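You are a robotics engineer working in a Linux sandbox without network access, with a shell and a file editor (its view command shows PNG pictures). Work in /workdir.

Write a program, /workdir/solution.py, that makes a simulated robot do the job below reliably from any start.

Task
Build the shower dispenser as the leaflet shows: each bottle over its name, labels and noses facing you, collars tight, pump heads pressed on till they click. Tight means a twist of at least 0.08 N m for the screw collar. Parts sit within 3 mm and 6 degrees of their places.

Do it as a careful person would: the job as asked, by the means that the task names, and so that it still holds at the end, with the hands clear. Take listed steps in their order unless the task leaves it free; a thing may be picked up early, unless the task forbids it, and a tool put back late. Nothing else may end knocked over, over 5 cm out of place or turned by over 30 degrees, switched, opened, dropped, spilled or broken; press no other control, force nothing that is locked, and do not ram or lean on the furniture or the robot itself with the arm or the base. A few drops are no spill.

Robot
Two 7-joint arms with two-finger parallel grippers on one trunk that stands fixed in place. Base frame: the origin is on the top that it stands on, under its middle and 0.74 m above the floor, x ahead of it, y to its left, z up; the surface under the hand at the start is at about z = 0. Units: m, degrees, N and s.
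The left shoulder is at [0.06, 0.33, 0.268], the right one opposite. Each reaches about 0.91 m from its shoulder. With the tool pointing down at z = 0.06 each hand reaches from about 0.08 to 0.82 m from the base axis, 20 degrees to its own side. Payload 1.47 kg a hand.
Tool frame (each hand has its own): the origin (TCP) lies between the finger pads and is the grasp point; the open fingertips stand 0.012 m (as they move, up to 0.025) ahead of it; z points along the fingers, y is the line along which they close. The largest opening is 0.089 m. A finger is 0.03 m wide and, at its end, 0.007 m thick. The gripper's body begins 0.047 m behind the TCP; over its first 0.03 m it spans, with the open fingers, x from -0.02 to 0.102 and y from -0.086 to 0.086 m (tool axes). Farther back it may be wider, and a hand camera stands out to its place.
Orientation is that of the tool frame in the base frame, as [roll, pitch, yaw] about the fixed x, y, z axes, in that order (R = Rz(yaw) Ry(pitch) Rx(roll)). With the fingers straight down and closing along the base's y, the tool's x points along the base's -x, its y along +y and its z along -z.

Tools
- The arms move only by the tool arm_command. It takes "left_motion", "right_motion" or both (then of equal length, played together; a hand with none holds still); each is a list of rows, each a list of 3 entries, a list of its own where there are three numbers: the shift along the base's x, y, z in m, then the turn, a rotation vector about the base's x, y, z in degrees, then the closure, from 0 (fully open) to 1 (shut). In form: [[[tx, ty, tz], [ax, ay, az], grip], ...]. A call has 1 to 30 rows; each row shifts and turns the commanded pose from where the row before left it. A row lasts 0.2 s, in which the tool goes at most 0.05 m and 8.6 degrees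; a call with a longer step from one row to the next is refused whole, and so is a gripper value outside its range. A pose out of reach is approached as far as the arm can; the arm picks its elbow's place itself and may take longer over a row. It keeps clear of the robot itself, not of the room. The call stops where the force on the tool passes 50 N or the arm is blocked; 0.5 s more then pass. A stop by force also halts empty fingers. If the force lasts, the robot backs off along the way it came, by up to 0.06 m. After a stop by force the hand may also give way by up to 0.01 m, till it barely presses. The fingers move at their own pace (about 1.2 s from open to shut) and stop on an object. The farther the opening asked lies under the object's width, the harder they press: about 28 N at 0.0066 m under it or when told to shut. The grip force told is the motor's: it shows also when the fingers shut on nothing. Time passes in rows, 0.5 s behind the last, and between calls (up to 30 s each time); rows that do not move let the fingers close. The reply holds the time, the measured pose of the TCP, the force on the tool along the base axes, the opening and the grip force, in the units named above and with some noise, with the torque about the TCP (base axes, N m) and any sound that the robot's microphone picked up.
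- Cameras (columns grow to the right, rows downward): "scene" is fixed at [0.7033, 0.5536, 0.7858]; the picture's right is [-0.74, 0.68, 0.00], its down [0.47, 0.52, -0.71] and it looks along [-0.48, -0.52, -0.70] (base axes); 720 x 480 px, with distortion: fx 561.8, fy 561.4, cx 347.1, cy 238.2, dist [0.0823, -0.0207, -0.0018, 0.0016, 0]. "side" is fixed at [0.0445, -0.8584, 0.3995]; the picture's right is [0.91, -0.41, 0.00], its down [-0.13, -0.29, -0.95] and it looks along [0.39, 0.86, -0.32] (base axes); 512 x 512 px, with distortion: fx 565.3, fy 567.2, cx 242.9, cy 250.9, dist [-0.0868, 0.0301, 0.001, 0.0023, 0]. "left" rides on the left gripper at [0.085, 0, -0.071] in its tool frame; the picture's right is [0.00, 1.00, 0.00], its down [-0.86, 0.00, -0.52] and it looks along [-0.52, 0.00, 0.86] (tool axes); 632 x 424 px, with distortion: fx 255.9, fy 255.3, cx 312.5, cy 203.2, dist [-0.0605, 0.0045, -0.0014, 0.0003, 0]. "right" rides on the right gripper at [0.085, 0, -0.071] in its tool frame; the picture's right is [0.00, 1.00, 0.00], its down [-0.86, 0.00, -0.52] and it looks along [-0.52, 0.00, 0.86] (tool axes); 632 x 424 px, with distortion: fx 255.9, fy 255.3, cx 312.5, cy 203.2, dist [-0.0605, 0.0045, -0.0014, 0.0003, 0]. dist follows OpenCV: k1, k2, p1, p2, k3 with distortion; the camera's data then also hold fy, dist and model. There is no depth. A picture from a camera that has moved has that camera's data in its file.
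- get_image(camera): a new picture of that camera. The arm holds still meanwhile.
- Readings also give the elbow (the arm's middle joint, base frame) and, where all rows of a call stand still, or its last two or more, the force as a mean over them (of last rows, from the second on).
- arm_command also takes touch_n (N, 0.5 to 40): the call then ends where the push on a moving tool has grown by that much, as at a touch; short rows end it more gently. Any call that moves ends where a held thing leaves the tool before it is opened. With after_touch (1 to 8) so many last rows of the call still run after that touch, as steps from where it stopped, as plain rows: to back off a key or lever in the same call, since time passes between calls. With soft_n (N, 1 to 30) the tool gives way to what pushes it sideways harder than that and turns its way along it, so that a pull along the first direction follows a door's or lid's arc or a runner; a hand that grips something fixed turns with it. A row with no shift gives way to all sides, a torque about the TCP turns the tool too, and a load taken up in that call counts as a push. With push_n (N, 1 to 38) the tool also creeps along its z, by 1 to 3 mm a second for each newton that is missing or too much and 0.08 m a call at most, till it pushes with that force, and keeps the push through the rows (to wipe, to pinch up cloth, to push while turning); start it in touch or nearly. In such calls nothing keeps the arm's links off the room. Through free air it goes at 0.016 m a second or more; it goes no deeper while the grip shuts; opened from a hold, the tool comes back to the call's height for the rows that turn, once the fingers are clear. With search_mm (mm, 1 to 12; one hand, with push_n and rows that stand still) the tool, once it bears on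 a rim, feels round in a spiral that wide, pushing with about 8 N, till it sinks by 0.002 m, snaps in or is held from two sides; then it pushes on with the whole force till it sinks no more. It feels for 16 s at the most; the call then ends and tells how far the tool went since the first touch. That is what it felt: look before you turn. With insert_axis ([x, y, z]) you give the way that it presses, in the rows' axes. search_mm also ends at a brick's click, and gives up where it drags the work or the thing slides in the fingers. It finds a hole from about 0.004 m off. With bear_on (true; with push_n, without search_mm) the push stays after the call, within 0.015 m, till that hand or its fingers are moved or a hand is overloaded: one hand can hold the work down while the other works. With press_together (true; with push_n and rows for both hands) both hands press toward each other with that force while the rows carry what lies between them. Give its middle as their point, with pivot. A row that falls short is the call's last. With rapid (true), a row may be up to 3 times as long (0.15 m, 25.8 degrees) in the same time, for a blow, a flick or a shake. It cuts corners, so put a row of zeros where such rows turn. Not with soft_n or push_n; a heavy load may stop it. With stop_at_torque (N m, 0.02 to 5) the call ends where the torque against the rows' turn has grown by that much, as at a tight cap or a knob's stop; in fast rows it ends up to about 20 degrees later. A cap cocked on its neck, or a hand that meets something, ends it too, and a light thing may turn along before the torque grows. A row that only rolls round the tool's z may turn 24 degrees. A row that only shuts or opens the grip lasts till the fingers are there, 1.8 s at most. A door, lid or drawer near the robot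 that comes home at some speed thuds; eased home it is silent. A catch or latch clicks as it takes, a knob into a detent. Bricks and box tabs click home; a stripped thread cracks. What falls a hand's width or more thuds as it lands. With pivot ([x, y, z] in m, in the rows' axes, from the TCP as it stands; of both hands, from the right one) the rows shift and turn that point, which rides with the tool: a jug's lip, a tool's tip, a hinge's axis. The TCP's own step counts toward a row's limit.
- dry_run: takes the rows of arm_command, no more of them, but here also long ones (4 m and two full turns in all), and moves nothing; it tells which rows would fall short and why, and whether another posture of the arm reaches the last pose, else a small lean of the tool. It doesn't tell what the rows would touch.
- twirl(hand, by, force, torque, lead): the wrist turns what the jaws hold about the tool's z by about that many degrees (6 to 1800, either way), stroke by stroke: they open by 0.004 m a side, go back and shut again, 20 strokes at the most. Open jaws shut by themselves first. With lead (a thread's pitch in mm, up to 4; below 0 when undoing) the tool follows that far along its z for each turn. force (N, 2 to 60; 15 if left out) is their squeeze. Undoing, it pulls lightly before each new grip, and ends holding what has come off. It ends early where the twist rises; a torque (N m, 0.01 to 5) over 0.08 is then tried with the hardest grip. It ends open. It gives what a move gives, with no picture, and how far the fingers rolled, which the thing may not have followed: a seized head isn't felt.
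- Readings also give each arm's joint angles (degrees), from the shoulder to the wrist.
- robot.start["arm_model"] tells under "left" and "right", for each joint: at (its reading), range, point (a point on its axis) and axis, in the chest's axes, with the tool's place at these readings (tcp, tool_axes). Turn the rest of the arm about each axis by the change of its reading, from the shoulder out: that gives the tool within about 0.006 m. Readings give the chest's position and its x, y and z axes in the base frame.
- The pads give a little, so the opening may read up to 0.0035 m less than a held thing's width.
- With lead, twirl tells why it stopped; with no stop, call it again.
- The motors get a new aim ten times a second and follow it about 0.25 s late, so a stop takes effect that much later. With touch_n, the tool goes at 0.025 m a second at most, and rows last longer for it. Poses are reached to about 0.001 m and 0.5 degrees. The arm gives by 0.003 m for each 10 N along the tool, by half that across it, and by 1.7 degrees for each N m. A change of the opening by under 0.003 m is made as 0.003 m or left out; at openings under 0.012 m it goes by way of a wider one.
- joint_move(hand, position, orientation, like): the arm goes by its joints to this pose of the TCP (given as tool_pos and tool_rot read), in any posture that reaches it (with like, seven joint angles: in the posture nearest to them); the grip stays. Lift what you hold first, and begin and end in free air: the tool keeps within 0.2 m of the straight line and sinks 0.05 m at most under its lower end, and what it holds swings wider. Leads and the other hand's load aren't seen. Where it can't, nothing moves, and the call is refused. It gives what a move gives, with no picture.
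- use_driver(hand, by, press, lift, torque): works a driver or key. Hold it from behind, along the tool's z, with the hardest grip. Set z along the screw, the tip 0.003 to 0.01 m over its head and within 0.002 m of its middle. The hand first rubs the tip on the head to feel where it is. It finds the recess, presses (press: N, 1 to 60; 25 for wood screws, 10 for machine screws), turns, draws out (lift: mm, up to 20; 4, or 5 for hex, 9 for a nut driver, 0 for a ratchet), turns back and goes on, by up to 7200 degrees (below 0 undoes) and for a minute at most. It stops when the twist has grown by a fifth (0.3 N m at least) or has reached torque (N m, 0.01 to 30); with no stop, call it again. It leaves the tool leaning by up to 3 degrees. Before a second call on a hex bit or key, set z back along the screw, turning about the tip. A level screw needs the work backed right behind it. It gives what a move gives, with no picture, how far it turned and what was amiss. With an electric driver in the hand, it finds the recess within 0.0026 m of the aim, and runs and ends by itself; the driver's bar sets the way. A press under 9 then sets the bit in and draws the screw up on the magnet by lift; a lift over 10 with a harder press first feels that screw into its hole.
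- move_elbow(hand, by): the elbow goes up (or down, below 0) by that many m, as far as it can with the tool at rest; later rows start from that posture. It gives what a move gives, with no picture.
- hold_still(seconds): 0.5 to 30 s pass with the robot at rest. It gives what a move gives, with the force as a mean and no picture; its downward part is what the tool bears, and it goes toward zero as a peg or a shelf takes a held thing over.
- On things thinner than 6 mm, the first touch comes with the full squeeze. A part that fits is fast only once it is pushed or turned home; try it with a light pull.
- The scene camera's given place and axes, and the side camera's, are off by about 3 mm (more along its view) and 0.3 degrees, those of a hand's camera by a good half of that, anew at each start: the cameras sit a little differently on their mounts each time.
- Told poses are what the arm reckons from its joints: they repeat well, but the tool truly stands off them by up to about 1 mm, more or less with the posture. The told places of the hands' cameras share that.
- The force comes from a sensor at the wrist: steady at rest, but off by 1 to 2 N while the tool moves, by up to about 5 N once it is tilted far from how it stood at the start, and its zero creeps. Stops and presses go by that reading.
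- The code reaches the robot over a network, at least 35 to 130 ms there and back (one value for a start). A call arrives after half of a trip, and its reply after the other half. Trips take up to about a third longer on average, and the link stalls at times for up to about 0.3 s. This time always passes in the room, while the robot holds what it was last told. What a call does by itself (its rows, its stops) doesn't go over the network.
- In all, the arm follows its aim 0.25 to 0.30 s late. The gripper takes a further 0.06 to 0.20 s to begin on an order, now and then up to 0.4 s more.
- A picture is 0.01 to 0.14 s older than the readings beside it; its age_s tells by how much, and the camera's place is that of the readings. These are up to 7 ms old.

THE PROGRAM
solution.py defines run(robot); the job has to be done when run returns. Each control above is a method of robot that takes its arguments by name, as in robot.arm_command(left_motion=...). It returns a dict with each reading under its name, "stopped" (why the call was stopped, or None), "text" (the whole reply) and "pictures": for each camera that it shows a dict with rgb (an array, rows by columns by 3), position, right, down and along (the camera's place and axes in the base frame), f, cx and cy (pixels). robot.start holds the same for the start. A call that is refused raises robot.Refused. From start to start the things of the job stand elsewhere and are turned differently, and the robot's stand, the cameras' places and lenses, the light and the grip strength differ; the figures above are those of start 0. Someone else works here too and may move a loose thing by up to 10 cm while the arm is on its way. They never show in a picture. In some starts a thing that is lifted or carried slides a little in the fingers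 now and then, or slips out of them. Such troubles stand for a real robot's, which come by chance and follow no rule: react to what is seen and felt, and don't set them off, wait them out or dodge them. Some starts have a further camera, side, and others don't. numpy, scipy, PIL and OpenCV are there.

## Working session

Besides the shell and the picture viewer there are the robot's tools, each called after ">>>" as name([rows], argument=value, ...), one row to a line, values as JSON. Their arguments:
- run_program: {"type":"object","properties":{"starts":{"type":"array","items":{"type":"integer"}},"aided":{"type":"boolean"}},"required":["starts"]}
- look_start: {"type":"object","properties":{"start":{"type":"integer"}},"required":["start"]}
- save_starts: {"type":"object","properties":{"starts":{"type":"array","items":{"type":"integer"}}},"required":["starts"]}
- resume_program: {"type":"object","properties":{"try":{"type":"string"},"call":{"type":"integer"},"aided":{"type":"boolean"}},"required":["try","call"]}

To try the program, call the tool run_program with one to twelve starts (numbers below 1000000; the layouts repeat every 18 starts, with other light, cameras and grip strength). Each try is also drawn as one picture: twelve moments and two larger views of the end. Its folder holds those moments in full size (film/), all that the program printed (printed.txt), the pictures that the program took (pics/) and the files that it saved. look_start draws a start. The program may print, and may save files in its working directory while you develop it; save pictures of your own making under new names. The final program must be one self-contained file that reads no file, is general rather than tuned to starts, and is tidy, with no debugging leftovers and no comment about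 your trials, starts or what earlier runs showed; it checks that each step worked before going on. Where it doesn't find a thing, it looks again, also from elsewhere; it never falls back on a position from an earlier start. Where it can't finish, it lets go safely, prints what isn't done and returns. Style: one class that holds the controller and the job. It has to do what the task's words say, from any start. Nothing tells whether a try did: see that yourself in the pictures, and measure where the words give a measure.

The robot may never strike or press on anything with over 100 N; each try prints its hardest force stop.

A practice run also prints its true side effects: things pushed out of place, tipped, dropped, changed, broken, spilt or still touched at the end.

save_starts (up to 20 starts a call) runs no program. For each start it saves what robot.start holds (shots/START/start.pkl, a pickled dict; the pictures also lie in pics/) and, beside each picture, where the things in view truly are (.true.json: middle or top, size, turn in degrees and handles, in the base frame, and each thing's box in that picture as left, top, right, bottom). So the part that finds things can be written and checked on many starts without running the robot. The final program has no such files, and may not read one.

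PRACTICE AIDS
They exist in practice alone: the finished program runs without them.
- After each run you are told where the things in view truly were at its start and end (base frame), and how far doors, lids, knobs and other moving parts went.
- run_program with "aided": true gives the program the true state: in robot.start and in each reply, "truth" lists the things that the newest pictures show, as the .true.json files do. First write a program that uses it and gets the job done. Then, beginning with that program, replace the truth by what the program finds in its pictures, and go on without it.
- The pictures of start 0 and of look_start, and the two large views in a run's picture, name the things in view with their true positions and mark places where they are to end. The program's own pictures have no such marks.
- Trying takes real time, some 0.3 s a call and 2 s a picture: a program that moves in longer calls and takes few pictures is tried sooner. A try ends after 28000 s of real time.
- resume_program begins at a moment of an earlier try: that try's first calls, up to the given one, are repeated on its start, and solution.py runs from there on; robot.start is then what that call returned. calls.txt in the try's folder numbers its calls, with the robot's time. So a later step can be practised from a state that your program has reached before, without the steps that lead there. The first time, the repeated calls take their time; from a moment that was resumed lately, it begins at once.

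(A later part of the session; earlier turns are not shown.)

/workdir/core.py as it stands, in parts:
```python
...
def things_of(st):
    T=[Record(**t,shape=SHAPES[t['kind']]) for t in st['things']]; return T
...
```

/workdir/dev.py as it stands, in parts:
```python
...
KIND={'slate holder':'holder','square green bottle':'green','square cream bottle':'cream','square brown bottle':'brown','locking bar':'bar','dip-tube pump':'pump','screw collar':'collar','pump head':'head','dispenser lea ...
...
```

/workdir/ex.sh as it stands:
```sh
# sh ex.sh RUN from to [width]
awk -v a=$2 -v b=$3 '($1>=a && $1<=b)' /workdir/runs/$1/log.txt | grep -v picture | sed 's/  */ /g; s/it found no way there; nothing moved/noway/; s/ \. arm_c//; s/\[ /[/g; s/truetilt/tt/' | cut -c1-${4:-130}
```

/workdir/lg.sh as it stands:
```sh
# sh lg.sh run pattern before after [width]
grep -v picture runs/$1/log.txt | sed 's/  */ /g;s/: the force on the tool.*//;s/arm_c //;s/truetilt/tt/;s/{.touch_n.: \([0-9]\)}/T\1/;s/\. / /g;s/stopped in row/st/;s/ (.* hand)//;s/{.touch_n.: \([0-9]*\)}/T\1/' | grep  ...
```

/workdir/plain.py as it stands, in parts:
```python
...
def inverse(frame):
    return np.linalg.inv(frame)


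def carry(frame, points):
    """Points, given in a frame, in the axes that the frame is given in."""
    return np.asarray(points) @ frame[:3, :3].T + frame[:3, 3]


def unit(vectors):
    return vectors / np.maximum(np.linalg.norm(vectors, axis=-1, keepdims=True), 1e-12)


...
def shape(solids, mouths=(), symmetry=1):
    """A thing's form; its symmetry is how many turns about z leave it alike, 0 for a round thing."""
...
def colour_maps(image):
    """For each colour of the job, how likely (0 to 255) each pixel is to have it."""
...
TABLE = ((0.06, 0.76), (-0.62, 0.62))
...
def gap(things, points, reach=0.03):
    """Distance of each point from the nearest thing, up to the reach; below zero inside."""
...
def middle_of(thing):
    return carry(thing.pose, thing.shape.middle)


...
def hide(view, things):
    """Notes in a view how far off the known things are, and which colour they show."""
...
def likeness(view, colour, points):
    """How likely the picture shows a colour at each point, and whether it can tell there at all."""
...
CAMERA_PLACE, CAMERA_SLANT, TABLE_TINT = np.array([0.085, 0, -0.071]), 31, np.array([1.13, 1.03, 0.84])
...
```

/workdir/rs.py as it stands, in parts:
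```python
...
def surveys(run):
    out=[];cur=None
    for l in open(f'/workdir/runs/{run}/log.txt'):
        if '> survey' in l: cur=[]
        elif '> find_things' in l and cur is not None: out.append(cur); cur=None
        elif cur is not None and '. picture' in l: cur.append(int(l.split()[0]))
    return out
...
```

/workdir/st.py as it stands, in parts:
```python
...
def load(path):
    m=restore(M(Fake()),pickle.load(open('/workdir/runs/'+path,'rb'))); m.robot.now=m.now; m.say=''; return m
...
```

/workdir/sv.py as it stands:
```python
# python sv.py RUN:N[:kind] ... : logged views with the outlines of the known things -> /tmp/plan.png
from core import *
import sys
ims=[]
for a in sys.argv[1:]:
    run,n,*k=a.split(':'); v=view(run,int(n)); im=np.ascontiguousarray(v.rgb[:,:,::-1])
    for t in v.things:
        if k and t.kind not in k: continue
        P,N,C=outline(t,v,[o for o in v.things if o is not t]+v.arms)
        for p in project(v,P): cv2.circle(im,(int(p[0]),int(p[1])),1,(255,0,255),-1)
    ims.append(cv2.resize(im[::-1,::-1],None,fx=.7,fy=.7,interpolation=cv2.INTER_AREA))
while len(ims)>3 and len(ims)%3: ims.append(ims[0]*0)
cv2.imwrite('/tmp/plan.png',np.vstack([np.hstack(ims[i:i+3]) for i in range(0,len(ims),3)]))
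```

```bash
cd /workdir && cat lb.py; python sv.py $(awk '$1>68 && $1<=83 && /picture/ {print "027_start178:"$1":none"}' runs/027_start178/log.txt); sh ex.sh 027_start178 122 136 150; sh lg.sh 027_start179 "50 N\|passed\|too hard\|limit" 6 3 190 1
```

```text
# collects rectified bottle faces from all logged read_label events -> /tmp/faces.pkl
from core import *
import glob,re
out=[]
for f in sorted(glob.glob('runs/01[6-9]*/log.txt')+glob.glob('runs/02*/log.txt')):
    run=f.split('/')[1]; start=None; ns=sorted(int(x.split('/')[-1][:-4]) for x in glob.glob(f'runs/{run}/views/*.pkl'))
    for l in open(f):
        if '> study' in l: start=int(l.split()[0])
        m=re.search(r'< read_label cpu\d+ (\w+) .* dy(-?[\d.]+) truetilt (\d+) (\w+)',l)
        if not m: continue
        end=int(l.split()[0]); nxt=[n for n in ns if n>end]
        if not nxt: continue
        T=things_of(pickle.load(open(f'runs/{run}/views/{nxt[0]}.pkl','rb'))['state']); p=[t for t in T if t.kind==m[1]]
        if not p: continue
        p=p[0]; K=[t for t in T if t is not p]; P=p.pose@turn(Z,-90*round(float(m[2])/90))
        for i,n in enumerate([n for n in ns if start<n<=end]):
            d=pickle.load(open(f'runs/{run}/views/{n}.pkl','rb')); v=Record(**d); v.image=cv2.GaussianBlur(cv2.imdecode(v.jpg,1).astype(np.float32),(0,0),.6)
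            v.arms=[new_hand(q,o) if k=='hand' else new_thing(k,q) for k,q,o in v.arms]
            for y in SQUARE:
                face=P@turn(Z,y)@shift(0,-.023,.058)@turn(X,90); s=print_strength(face,10,33,[v],K)
                if s is None: continue
                g=np.stack(np.meshgrid(np.arange(-22,23),np.arange(-50,46),0),-1)[:,:,0]; px=project(v,carry(face,g*MM))
                out.append(dict(run=run,end=end,n=n,i=i,kind=m[1],side=y,s=float(s),im=sample(v.image,px),detail=np.linalg.norm(px[51,22]-px[50,22]),sure=m[4],wrong=abs(float(m[2]))>45))
pickle.dump(out,open('/tmp/faces.pkl','wb'))
for k in BOTTLES:
    for lab in (1,0):
        s=np.array([o['s'] for o in out if o['kind']==k and (o['side']==0)==lab]); print(k,lab,len(s),np.percentile(s,(0,2,10,50,90,98,100))*10)
print(sorted({(o['run'],o['kind'],o['sure']) for o in out if o['wrong']}))
 122 305 < read_label cpu0 cream [438.9 -126.5 75.6] y-92.5 t11.8 q0.16 ERR [51.9 -491.5 7.6] dy88.5 tt 0 True
 122 305 < study cpu3 cream [438.9 -126.5 75.6] y-92.5 t11.8 q0.16 ERR [51.9 -491.5 7.6] dy88.5 tt 0 
 122 305 < way_to_grip cpu0 way(right fin=False open=0.070 cost=6.5 dir=[0. 0. -10.])
 122 305 > take cream [438.9 -126.5 75.6] y-92.5 t11.8 q0.16 way(right fin=False open=0.070 cost=6.5 dir=[0. 0. -10.])
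 123 309 r p [408.7 -127.8 161.4] F [-0.8 -0.4 0.1] o 70.1 
 124 311 r p [408.5 -128.2 202.1] F [-0.7 -0.3 -0.1] o 70.1 
 125 312 . joint r p [460.2 -124.9 175.6] F [0. -0.4 0.6] o 70.1 
 126 312 < measure d [-1.4 0.6 -0.1] [-0. 0. 0.3] q0.12 cream [437.5 -125.9 75.5] y-92.2 t11.8 q0.16 ERR [50.5 -490.9 7.5] dy88.8 tt 0
 127 313 r p [455.5 -123.8 166.5] F [0. -0.3 0.4] o 70.1 
 128 318 r {'touch_n': 5} p [449. -123.3 135.1] F [-0.2 -0.2 0.3] o 70.1 stopped in row 19 (right hand): the force on the tool changed by as much as w
 129 319 r {'touch_n': 5} p [449.4 -123.9 132.8] F [-0.1 -0.7 0.1] o 70.1 stopped in row 4 (right hand): the force on the tool changed by as much as w
 130 321 r {'touch_n': 5} p [447.3 -123.7 126. ] F [-0.5 -0.7 0.5] o 70.1 stopped in row 7 (right hand): the force on the tool changed by as much as w
 131 323 r {'touch_n': 5} p [446.6 -125.2 119.7] F [-0.3 -0.3 0.3] o 70.1 stopped in row 6 (right hand): the force on the tool changed by as much as w
 132 324 r {'touch_n': 5} p [445.9 -124.6 117.9] F [-0.5 -0.1 0.3] o 70.1 stopped in row 4 (right hand): the force on the tool changed by as much as w
 133 326 r {'touch_n': 5} p [444.7 -125.2 112.1] F [0.1 -0.3 0.5] o 70.1 stopped in row 6 (right hand): the force on the tool changed by as much as wa
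 134 327 r p [444.5 -125.2 112. ] F [0. -0.5 0.2] o 70.1 
 135 329 r p [459.1 -124. 175.7] F [-0.2 -0.5 0.1] o 70.1 
 135 329 !! take the right hand didn't get hold of a cream
 135 329 > survey
 136 332 r p [459.1 -124.1 329.2] F [0. -0.6 0.1] o 70.1 
 570 1382  r p [404.5 8.1 222 ] F [-1.6 -0.7 21.9] o 0.0 
 571 1383  r p [404.7 8.3 221.9] F [-1.7 -0.9 23.4] o 0.0 
 572 1384  r p [404.5 8 221.9] F [-1.6 -0.5 26 ] o 0.0 
 573 1385  r p [404.7 8.1 221.8] F [-2.2 -0.7 29 ] o 0.0 
 574 1386  r p [403.8 6.6 218 ] F [-0.7 0.7 2.1] o 0.0 st 3
 574 1386 < bear_down cpu0 True
 575 1388  r p [404.2 6.9 257.8] F [-0.8 0.6 -0.1] o 0.0 stops so far: 1, the hardest at 50 N
 575 1388 > aim_nose head [388.5 6.7 182.7] y-87.7 t0.1 q0.72
 576 1389  joint r p [404.4 7.2 246.1] F [-1 0.4 0.1] o 0.0 stops so far: 1, the hardest at 50 N
 577 1391  r p [404.3 7.1 245.9] F [-1 0.4 0 ] o 40.1 stops so far: 1, the hardest at 50 N
```

View /tmp/plan.png

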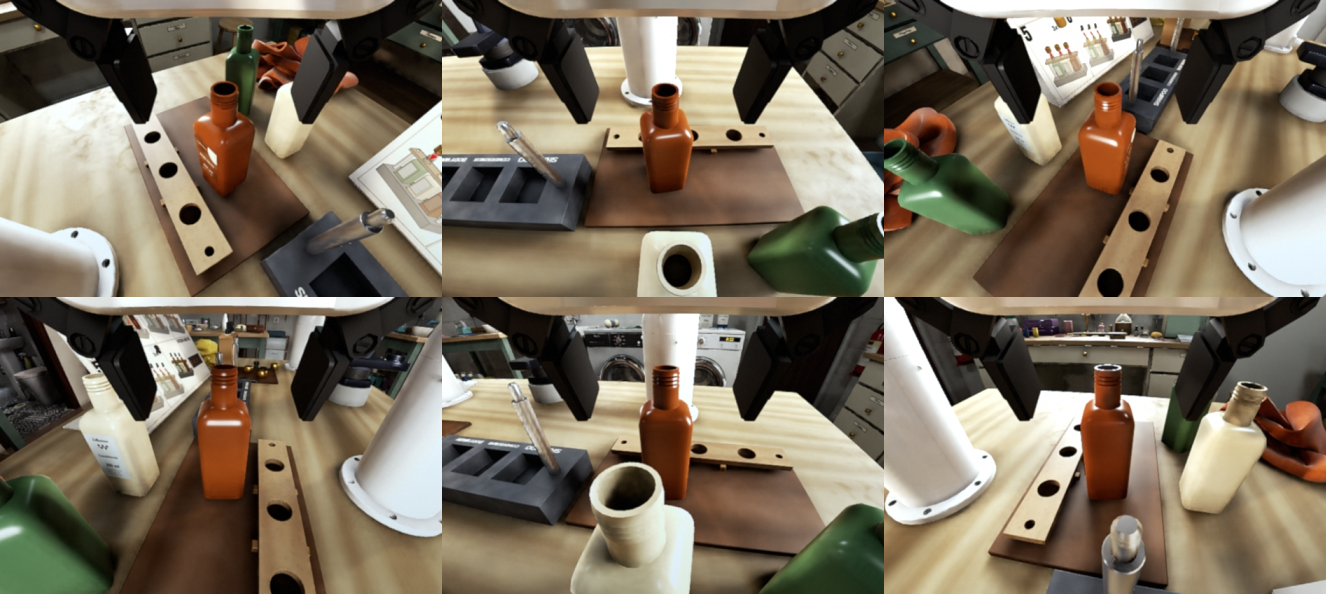

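```bash
cd /workdir && cat nf.py; cat rs.py | head -30; grep -h "adopt cpu[0-9]* cream" runs/02[2-7]*/log.txt | awk '{for(i=1;i<=NF;i++) if($i ~ /^q0/) q=$i; print q}' | sort | uniq -c | tr '\n' ' '; echo; grep -h "< study cpu[0-9]* cream" runs/02[2-7]*/log.txt | awk '{for(i=1;i<=NF;i++) if($i ~ /^q0/) q=$i; print q}' | sort | uniq -c | tr '\n' ' '; echo; grep "adopt cpu[0-9]* cream.*q0.\(1\|2[0-5]\)\|< study cpu[0-9]* cream.*q0.\(1\|2[0-7]\)" runs/02[2-7]*/log.txt | sed 's/  */ /g' | cut -c6-150; grep -n " 574 " runs/027_start179/log.txt | head -1 | cut -c1-400
```

```text
# python nf.py RUN k kind : why a survey misses a thing
from rs import *
run,k,kind=sys.argv[1],int(sys.argv[2]),sys.argv[3]
V=[view(run,n) for n in surveys(run)[k]]; m=restore(M(Fake()),V[-1].state); m.cloths=cloths(V); m.find_things(V)
T={(t['name'],tuple(t['centre'])):t for v in V for t in v.truth if 'centre' in t and KIND.get(t['name'])==kind}.values()
known=[t for t in m.things if t.kind!=kind or min(np.linalg.norm(middle_of(t)-o['centre']) for o in T)<.02]
for v in V: hide(v,known)
H=[p for s in SIGNS[kind] for p in hints(V,m.cloths,*s)]
for o in T:
    c=np.array(o['centre'])
    if any(t.kind==kind and np.linalg.norm(middle_of(t)-c)<.02 for t in known): continue
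    print('missed',c*1e3,o['tilt'],'hints',[int(1e3*np.linalg.norm(p-c)) for p in H])
    near=views_of(c,V); t=best_near(kind,c,near,known); print(' at truth q%.2f'%t.quality,(middle_of(t)-c)*1e3); t=polish(t,views_of(c,V,8),known); print(' polished q%.2f'%t.quality,(middle_of(t)-c)*1e3,'tilt %.0f'%angle(t.pose[:3,2],Z))
    a=np.hstack([draw(v,[],[],c,30,150) for v in near])
    for v in near: v.rgb=np.dstack([v.maps[SIGNS[kind][0][0]]]*3)
    cv2.imwrite('/tmp/plan.png',np.vstack([a,np.hstack([draw(v,[t],known,c,30,150) for v in near])]))
# python rs.py RUN [k..]: repeats find_things offline on the k-th survey of a run
from st import *
import re,glob
def surveys(run):
    out=[];cur=None
    for l in open(f'/workdir/runs/{run}/log.txt'):
        if '> survey' in l: cur=[]
        elif '> find_things' in l and cur is not None: out.append(cur); cur=None
        elif cur is not None and '. picture' in l: cur.append(int(l.split()[0]))
    return out
def redo(run,ns):
    V=[view(run,n) for n in ns]; m=restore(M(Fake()),V[-1].state); old=list(m.things); t0=time.time(); m.cloths=cloths(V); m.find_things(V)
    T={(t['name'],tuple(t['centre'])):t for v in V for t in v.truth if 'centre' in t and t['name'] in KIND}.values()
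    for t in m.things:
        if all(t is not o for o in old):
            c=[np.linalg.norm(middle_of(t)-o['centre']) for o in T if KIND[o['name']]==t.kind]
            print(' ',t.kind,middle_of(t)*1e3,'q%.2f'%t.quality,'err %.0f'%(1e3*min(c)) if c else '')
    print('  cpu %.0f'%(time.time()-t0)); return m,V
if __name__=='__main__':
    S=surveys(sys.argv[1])
    for k in sys.argv[2:]: print(k); redo(sys.argv[1],S[int(k)])
      1 q0.19       4 q0.22       2 q0.23       1 q0.25       2 q0.26       1 q0.27       6 q0.28       1 q0.29       1 q0.30       4 q0.31       9 q0.32       6 q0.33       7 q0.34       5 q0.35       3 q0.36       3 q0.37       1 q0.38       1 q0.39       2 q0.40       3 q0.41       3 q0.42       5 q0.43       2 q0.44       1 q0.46       1 q0.47       2 q0.48       1 q0.50       1 q0.53       2 q0.54       1 q0.61 
      1 q0.16       1 q0.21       1 q0.23       1 q0.24       2 q0.26       1 q0.27       1 q0.28       6 q0.29       2 q0.30       2 q0.31       5 q0.32       2 q0.33       6 q0.34       6 q0.35       6 q0.36       5 q0.37       2 q0.38       6 q0.39       3 q0.40       4 q0.41       4 q0.42       2 q0.44       3 q0.45       2 q0.46       1 q0.47       2 q0.48       2 q0.49       1 q0.51 
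022_start130/log.txt: 300 709 < study cpu2 cream [340.3 439.9 67.1] y-107.1 t0.0 q0.27 ERR [ 0.3 -0.1 -0.9] dy1.9 truetilt 0 
023_start133/log.txt: 227 607 < study cpu3 cream [299.9 425.1 74.4] y-89.6 t0.0 q0.26 ERR [-0.1 0.1 -1.6] dy0.4 truetilt 0 
024_start141/log.txt: 26 39 < adopt cpu0 cream [385.1 401.9 68.1] y46.7 t0.4 q0.25 ERR [ 0.1 -0.1 0.1] dy-1.3 truetilt 0 
024_start141/log.txt: 199 524 < adopt cpu0 cream [384.2 401.4 68. ] y46.9 t0.3 q0.23 ERR [-0.8 -0.6 0. ] dy-1.1 truetilt 0 
024_start141/log.txt: 255 657 < adopt cpu0 cream [384.7 401.7 67.5] y46.2 t0.7 q0.22 ERR [-0.3 -0.3 -0.5] dy-1.8 truetilt 0 
024_start141/log.txt: 287 738 < adopt cpu0 cream [385. 402.6 68.3] y46.0 t0.9 q0.22 ERR [0. 0.6 0.3] dy-2.0 truetilt 0 
024_start141/log.txt: 343 868 < adopt cpu0 cream [384.9 401.6 67.8] y46.9 t0.8 q0.22 ERR [-0.1 -0.4 -0.2] dy-1.1 truetilt 0 
024_start141/log.txt: 375 945 < adopt cpu0 cream [384.2 401.7 67.8] y46.9 t0.4 q0.22 ERR [-0.8 -0.3 -0.2] dy-1.1 truetilt 0 
024_start142/log.txt: 112 293 < study cpu3 cream [387.1 365. 67. ] y178.9 t0.0 q0.26 ERR [ 0.1 -0. -1. ] dy-0.1 truetilt 0 
025_start141/log.txt: 173 439 < study cpu3 cream [384.9 402. 67.4] y49.2 t0.0 q0.21 ERR [-0.1 -0. -0.6] dy1.2 truetilt 0 
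027_start171/log.txt: 85 243 < study cpu3 cream [411. 147.6 74.5] y34.4 t0.0 q0.23 ERR [-0. 0.6 -1.5] dy0.4 truetilt 0 
027_start176/log.txt: 25 40 < adopt cpu0 cream [488.9 424.5 66.2] y64.2 t0.0 q0.23 ERR [-1.1 -1.5 -1.8] dy89.2 truetilt 0 
027_start176/log.txt: 86 272 < study cpu3 cream [489. 425.6 66.5] y-24.8 t0.0 q0.24 ERR [-1. -0.4 -1.5] dy0.2 truetilt 0 
027_start178/log.txt: 27 43 < adopt cpu0 cream [ 441.5 -128.8 72.9] y-3.4 t18.1 q0.19 ERR [ 54.5 -493.8 4.9] dy177.6 truetilt 0 
027_start178/log.txt: 122 305 < study cpu3 cream [ 438.9 -126.5 75.6] y-92.5 t11.8 q0.16 ERR [ 51.9 -491.5 7.6] dy88.5 truetilt 0 
813: 574  1386    . arm_c r  p [403.8   6.6 218. ] F [-0.7  0.7  2.1] o 0.0 stopped in row 3 (right hand): the force on the tool passed its limit at 50 N (the reading heard: snap | stops so far: 1, the hardest at 50 N
```

```bash
cd /workdir && sed -i "s/glob.glob('runs\/01\[6-9\]\*\/log.txt')/glob.glob('runs\/019*\/log.txt')/" lb.py && timeout 550 python lb.py
```

```text
green 1 103 [22.6 26.  34.7 46.7 63.1 73.2 75.9]
green 0 242 [0.8 1.6 1.8 2.6 4.2 5.4 9.4]
cream 1 103 [ 2.4  7.2 19.9 31.9 48.8 52.8 54.8]
cream 0 327 [ 0.3  0.5  0.9  1.8  3.   4.3 71.7]
brown 1 85 [ 42.9  49.2  62.5  84.9 102.6 116.3 117.7]
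brown 0 247 [ 1.3  1.5  1.7  2.8  4.6  5.6 19.1]
[('024_start144', 'cream', 'True'), ('027_start178', 'brown', 'True'), ('027_start178', 'cream', 'True')]
```

```bash
cd /workdir && cat > ta.py <<'EOF'
import pickle,numpy as np,cv2
O=pickle.load(open('/tmp/faces.pkl','rb'))
for o in O:
    if o['run']=='027_start178' and o['kind']=='brown': print(o['n'],o['side'],round(o['s'],2),round(o['detail'],2))
rows=[]
for k in ('green','cream','brown'):
    A=sorted([o for o in O if o['kind']==k and o['side']==0 and not(o['run']=='027_start178' and o['end']==122)],key=lambda o:o['s']); B=sorted([o for o in O if o['kind']==k and o['side'] and not(o['run']=='027_start178' and o['end']==122)],key=lambda o:-o['s'])
    print(k,[(o['run'][9:],round(o['s'],1)) for o in A[:5]],[(o['run'][9:],round(o['s'],1)) for o in B[:5]])
    rows.append(np.hstack([o['im'][::-1,:,::-1] for o in A[:5]+A[-3:]+B[:5]]))
cv2.imwrite('/tmp/faces.png',cv2.resize(np.vstack(rows),None,fx=1.6,fy=1.6))
EOF
python ta.py; timeout 500 python nf.py 027_start178 0 cream
```

```text
71 90 0.28 0.76
73 180 0.29 0.73
75 270 0.13 0.74
77 270 0.2 1.16
80 180 1.91 1.17
83 90 0.22 1.16
green [('56', 2.3), ('92', 2.4), ('138', 2.6), ('56', 2.6), ('102', 3.0)] [('147', 0.9), ('93', 0.6), ('129', 0.6), ('157', 0.6), ('105', 0.6)]
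cream [('144', 0.2), ('144', 0.5), ('180', 0.8), ('126', 0.8), ('108', 1.0)] [('168', 0.5), ('129', 0.5), ('137', 0.4), ('137', 0.4), ('136', 0.4)]
brown [('168', 4.3), ('112', 4.4), ('136', 5.2), ('130', 5.3), ('165', 5.4)] [('178', 1.9), ('92', 0.7), ('107', 0.6), ('156', 0.6), ('154', 0.6)]
missed [387. 365.  68.] 0 hints [245, 218, 251, 20, 71, 44, 163, 508, 252]
 at truth q0.18 [-10.   -0.1   0.5]
 polished q0.31 [-0.3  0.4 -1. ] tilt 0[ WARN:0@0.080] global loadsave.cpp:1063 imwrite_ Unsupported depth image for selected encoder is fallbacked to CV_8U.
```

View /tmp/faces.png

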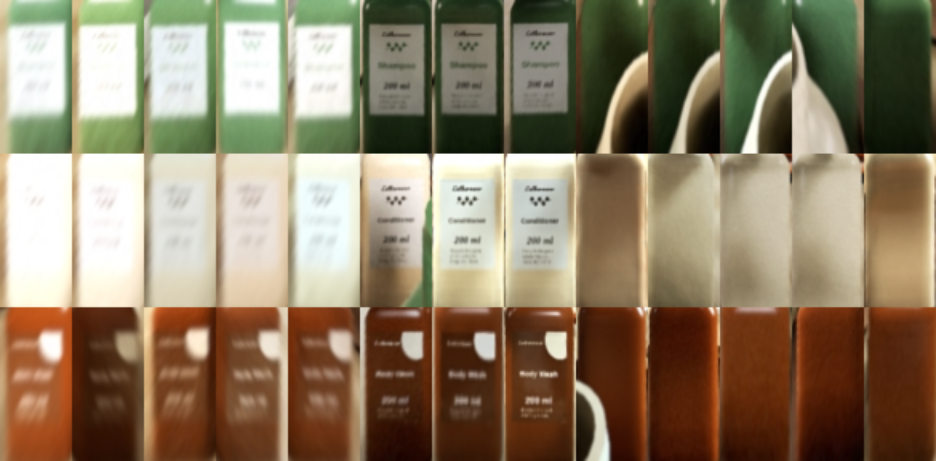

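View /tmp/plan.png

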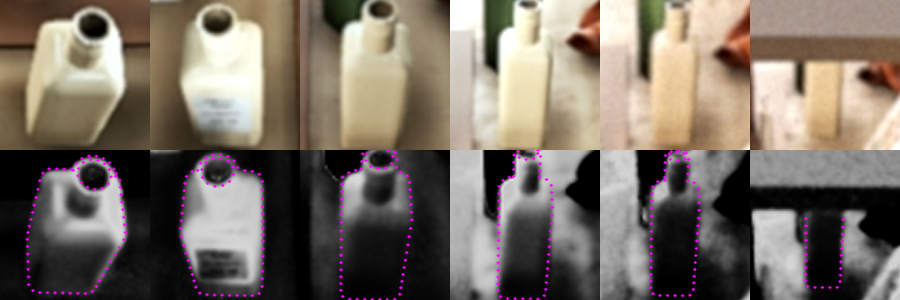

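```bash
cd /workdir && cat > cb.py <<'EOF'
# cream benchmark: rank of the true mouth among the hints, first surveys
from rs import *
def first(run):
    S=surveys(run); V=[view(run,n) for n in S[0]]; st=pickle.load(open(f'runs/{run}/state_calibrate.pkl','rb')); T=things_of(st)
    for v in V: v.camera=v.told@st['trims'][v.hand]; v.inward=inverse(v.camera); v.maps=colour_maps(v.image*(TABLE_TINT/np.median(st['tints'][v.hand] or [TABLE_TINT],axis=0)).astype(np.float32))
    o=[t for v in V for t in v.truth if KIND.get(t['name'])=='cream' and 'centre' in t]
    return V,[t for t in T if t.kind not in('cream','collar','head')],[t for t in T if t.kind=='cream'][0],o[0],st['cloths']
def hints2(views,gaudy,colour,width,heights,count,power):
    cell=.006
    grid=np.stack(np.meshgrid(*(np.arange(*span,cell) for span in TABLE),heights,indexing="ij"),-1)
    votes,voters=np.zeros(grid.shape[:3]),np.full(grid.shape[:3],0.7*.75**power)
    for view in views:
        value,seen=likeness(view,colour,grid); w=seen*unit(view.camera[:3,3]-grid)[...,2]**power
        votes+=w*np.sqrt(value); voters+=w
    agreed=(votes/voters)**2; blur=np.array([width,width,0])/cell
    patch=ndimage.gaussian_filter(agreed,blur/4)-ndimage.gaussian_filter(agreed,blur*.8)
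    patch[gap(gaudy,grid[:,:,0].reshape(-1,3)*(1,1,0),.04).reshape(grid.shape[:2])<.02]*=.15
    patch[(grid[...,0]>.67)|(abs(grid[...,1])>.57)]=-1
    places=[]
    for _ in range(count):
        place=grid[np.unravel_index(np.argmax(patch),patch.shape)]; places.append(place)
        patch[np.linalg.norm((grid-place)*(1,1,.5),axis=-1)<.015+.4*width]=-1
    return places
RUNS=[]
for d in sorted(glob.glob('runs/02[2-7]_start*'))[::-1]:
    if d.split('_')[1] not in [r.split('_')[1] for r in RUNS]: RUNS.append(d[5:])
if __name__=='__main__':
    for run in RUNS[int(sys.argv[1])::2]:
        V,K,C,o,G=first(run)
        if o['tilt']>40: continue
        top=carry(C.pose,.135*Z) if np.linalg.norm(middle_of(C)-o['centre'])<.01 else np.array(o['centre'])+.0675*Z
        for v in V: hide(v,K)
        r=[next((i for i,p in enumerate(hints2(V,G,'dark',.017,(.138,),20,pw)) if np.linalg.norm(p-top)<.015),99) for pw in (0,2,4,6)]
        print(run[9:],o['tilt'],r,end='; ',flush=True)
EOF
(timeout 570 python cb.py 0 > /tmp/a 2>&1) & (timeout 570 python cb.py 1 > /tmp/b 2>&1); wait; cat /tmp/a /tmp/b
```

```text
181 0 [99, 2, 3, 3]; 179 0 [2, 0, 0, 0]; 177 0 [4, 0, 0, 0]; 175 0 [0, 0, 0, 0]; 173 14 [1, 0, 0, 2]; 171 0 [0, 0, 0, 0]; 169 0 [99, 0, 2, 1]; 167 0 [99, 1, 0, 0]; 165 0 [13, 0, 0, 1]; 163 0 [99, 14, 12, 13]; 161 0 [0, 0, 0, 0]; 159 0 [1, 1, 0, 1]; 158 0 [1, 0, 0, 0]; 156 0 [3, 0, 0, 0]; 154 0 [0, 0, 0, 0]; 152 0 [8, 0, 0, 0]; 150 0 [1, 0, 0, 0]; 141 0 [7, 10, 16, 16]; 147 0 [13, 0, 0, 1]; 145 0 [6, 0, 0, 0]; 142 0 [0, 0, 0, 0]; 133 0 [4, 0, 0, 0]; 129 0 [19, 3, 2, 5]; 139 0 [0, 0, 0, 0]; 136 0 [16, 1, 0, 0]; 134 0 [0, 0, 0, 0]; 128 0 [0, 0, 0, 0]; 127 0 [1, 0, 0, 0]; 125 0 [1, 0, 0, 0]; 121 0 [6, 1, 1, 0]; 113 0 [11, 1, 1, 2]; 106 0 [1, 0, 0, 0]; 180 0 [0, 0, 0, 0]; 178 0 [3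, 0, 2, 4]; 176 0 [1, 0, 0, 0]; 174 0 [1, 0, 0, 0]; 172 0 [18, 0, 0, 0]; 170 0 [0, 0, 0, 0]; 168 0 [0, 0, 0, 0]; 164 0 [2, 0, 0, 0]; 162 0 [0, 0, 0, 0]; 160 0 [1, 0, 0, 0]; 149 0 [8, 1, 0, 1]; 157 0 [0, 0, 0, 0]; 155 14 [2, 0, 0, 1]; 153 0 [0, 0, 0, 1]; 151 0 [99, 5, 6, 5]; 144 0 [0, 0, 0, 0]; 146 0 [0, 2, 2, 2]; 143 0 [2, 0, 0, 0]; 137 14 [0, 0, 0, 0]; 132 0 [0, 0, 0, 1]; 140 0 [0, 0, 0, 0]; 138 0 [0, 0, 0, 0]; 135 0 [0, 0, 0, 0]; 131 0 [7, 0, 0, 0]; 126 0 [0, 0, 0, 0]; 124 0 [1, 0, 1, 1]; 120 0 [0, 0, 0, 0]; 107 0 [0, 0, 0, 0]; 105 0 [0, 0, 0, 0]; 
```

```bash
cd /workdir && wc -l src/*.py && cat cb.py
```

```text
   151 src/a_geom.py
    32 src/b_colour.py
   205 src/b_shapes.py
    90 src/c_fit.py
    42 src/c_print.py
   277 src/c_search.py
   172 src/d_arm.py
   273 src/e_motion.py
   253 src/f_see.py
   614 src/g_job.py
  2109 total
# cream benchmark: rank of the true mouth among the hints, first surveys
from rs import *
def first(run):
    S=surveys(run); V=[view(run,n) for n in S[0]]; st=pickle.load(open(f'runs/{run}/state_calibrate.pkl','rb')); T=things_of(st)
    for v in V: v.camera=v.told@st['trims'][v.hand]; v.inward=inverse(v.camera); v.maps=colour_maps(v.image*(TABLE_TINT/np.median(st['tints'][v.hand] or [TABLE_TINT],axis=0)).astype(np.float32))
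    o=[t for v in V for t in v.truth if KIND.get(t['name'])=='cream' and 'centre' in t]
    return V,[t for t in T if t.kind not in('cream','collar','head')],[t for t in T if t.kind=='cream'][0],o[0],st['cloths']
def hints2(views,gaudy,colour,width,heights,count,power):
    cell=.006
    grid=np.stack(np.meshgrid(*(np.arange(*span,cell) for span in TABLE),heights,indexing="ij"),-1)
    votes,voters=np.zeros(grid.shape[:3]),np.full(grid.shape[:3],0.7*.75**power)
    for view in views:
        value,seen=likeness(view,colour,grid); w=seen*unit(view.camera[:3,3]-grid)[...,2]**power
        votes+=w*np.sqrt(value); voters+=w
    agreed=(votes/voters)**2; blur=np.array([width,width,0])/cell
    patch=ndimage.gaussian_filter(agreed,blur/4)-ndimage.gaussian_filter(agreed,blur*.8)
    patch[gap(gaudy,grid[:,:,0].reshape(-1,3)*(1,1,0),.04).reshape(grid.shape[:2])<.02]*=.15
    patch[(grid[...,0]>.67)|(abs(grid[...,1])>.57)]=-1
    places=[]
    for _ in range(count):
        place=grid[np.unravel_index(np.argmax(patch),patch.shape)]; places.append(place)
        patch[np.linalg.norm((grid-place)*(1,1,.5),axis=-1)<.015+.4*width]=-1
    return places
RUNS=[]
for d in sorted(glob.glob('runs/02[2-7]_start*'))[::-1]:
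    if d.split('_')[1] not in [r.split('_')[1] for r in RUNS]: RUNS.append(d[5:])
if __name__=='__main__':
    for run in RUNS[int(sys.argv[1])::2]:
        V,K,C,o,G=first(run)
        if o['tilt']>40: continue
        top=carry(C.pose,.135*Z) if np.linalg.norm(middle_of(C)-o['centre'])<.01 else np.array(o['centre'])+.0675*Z
        for v in V: hide(v,K)
        r=[next((i for i,p in enumerate(hints2(V,G,'dark',.017,(.138,),20,pw)) if np.linalg.norm(p-top)<.015),99) for pw in (0,2,4,6)]
        print(run[9:],o['tilt'],r,end='; ',flush=True)
```

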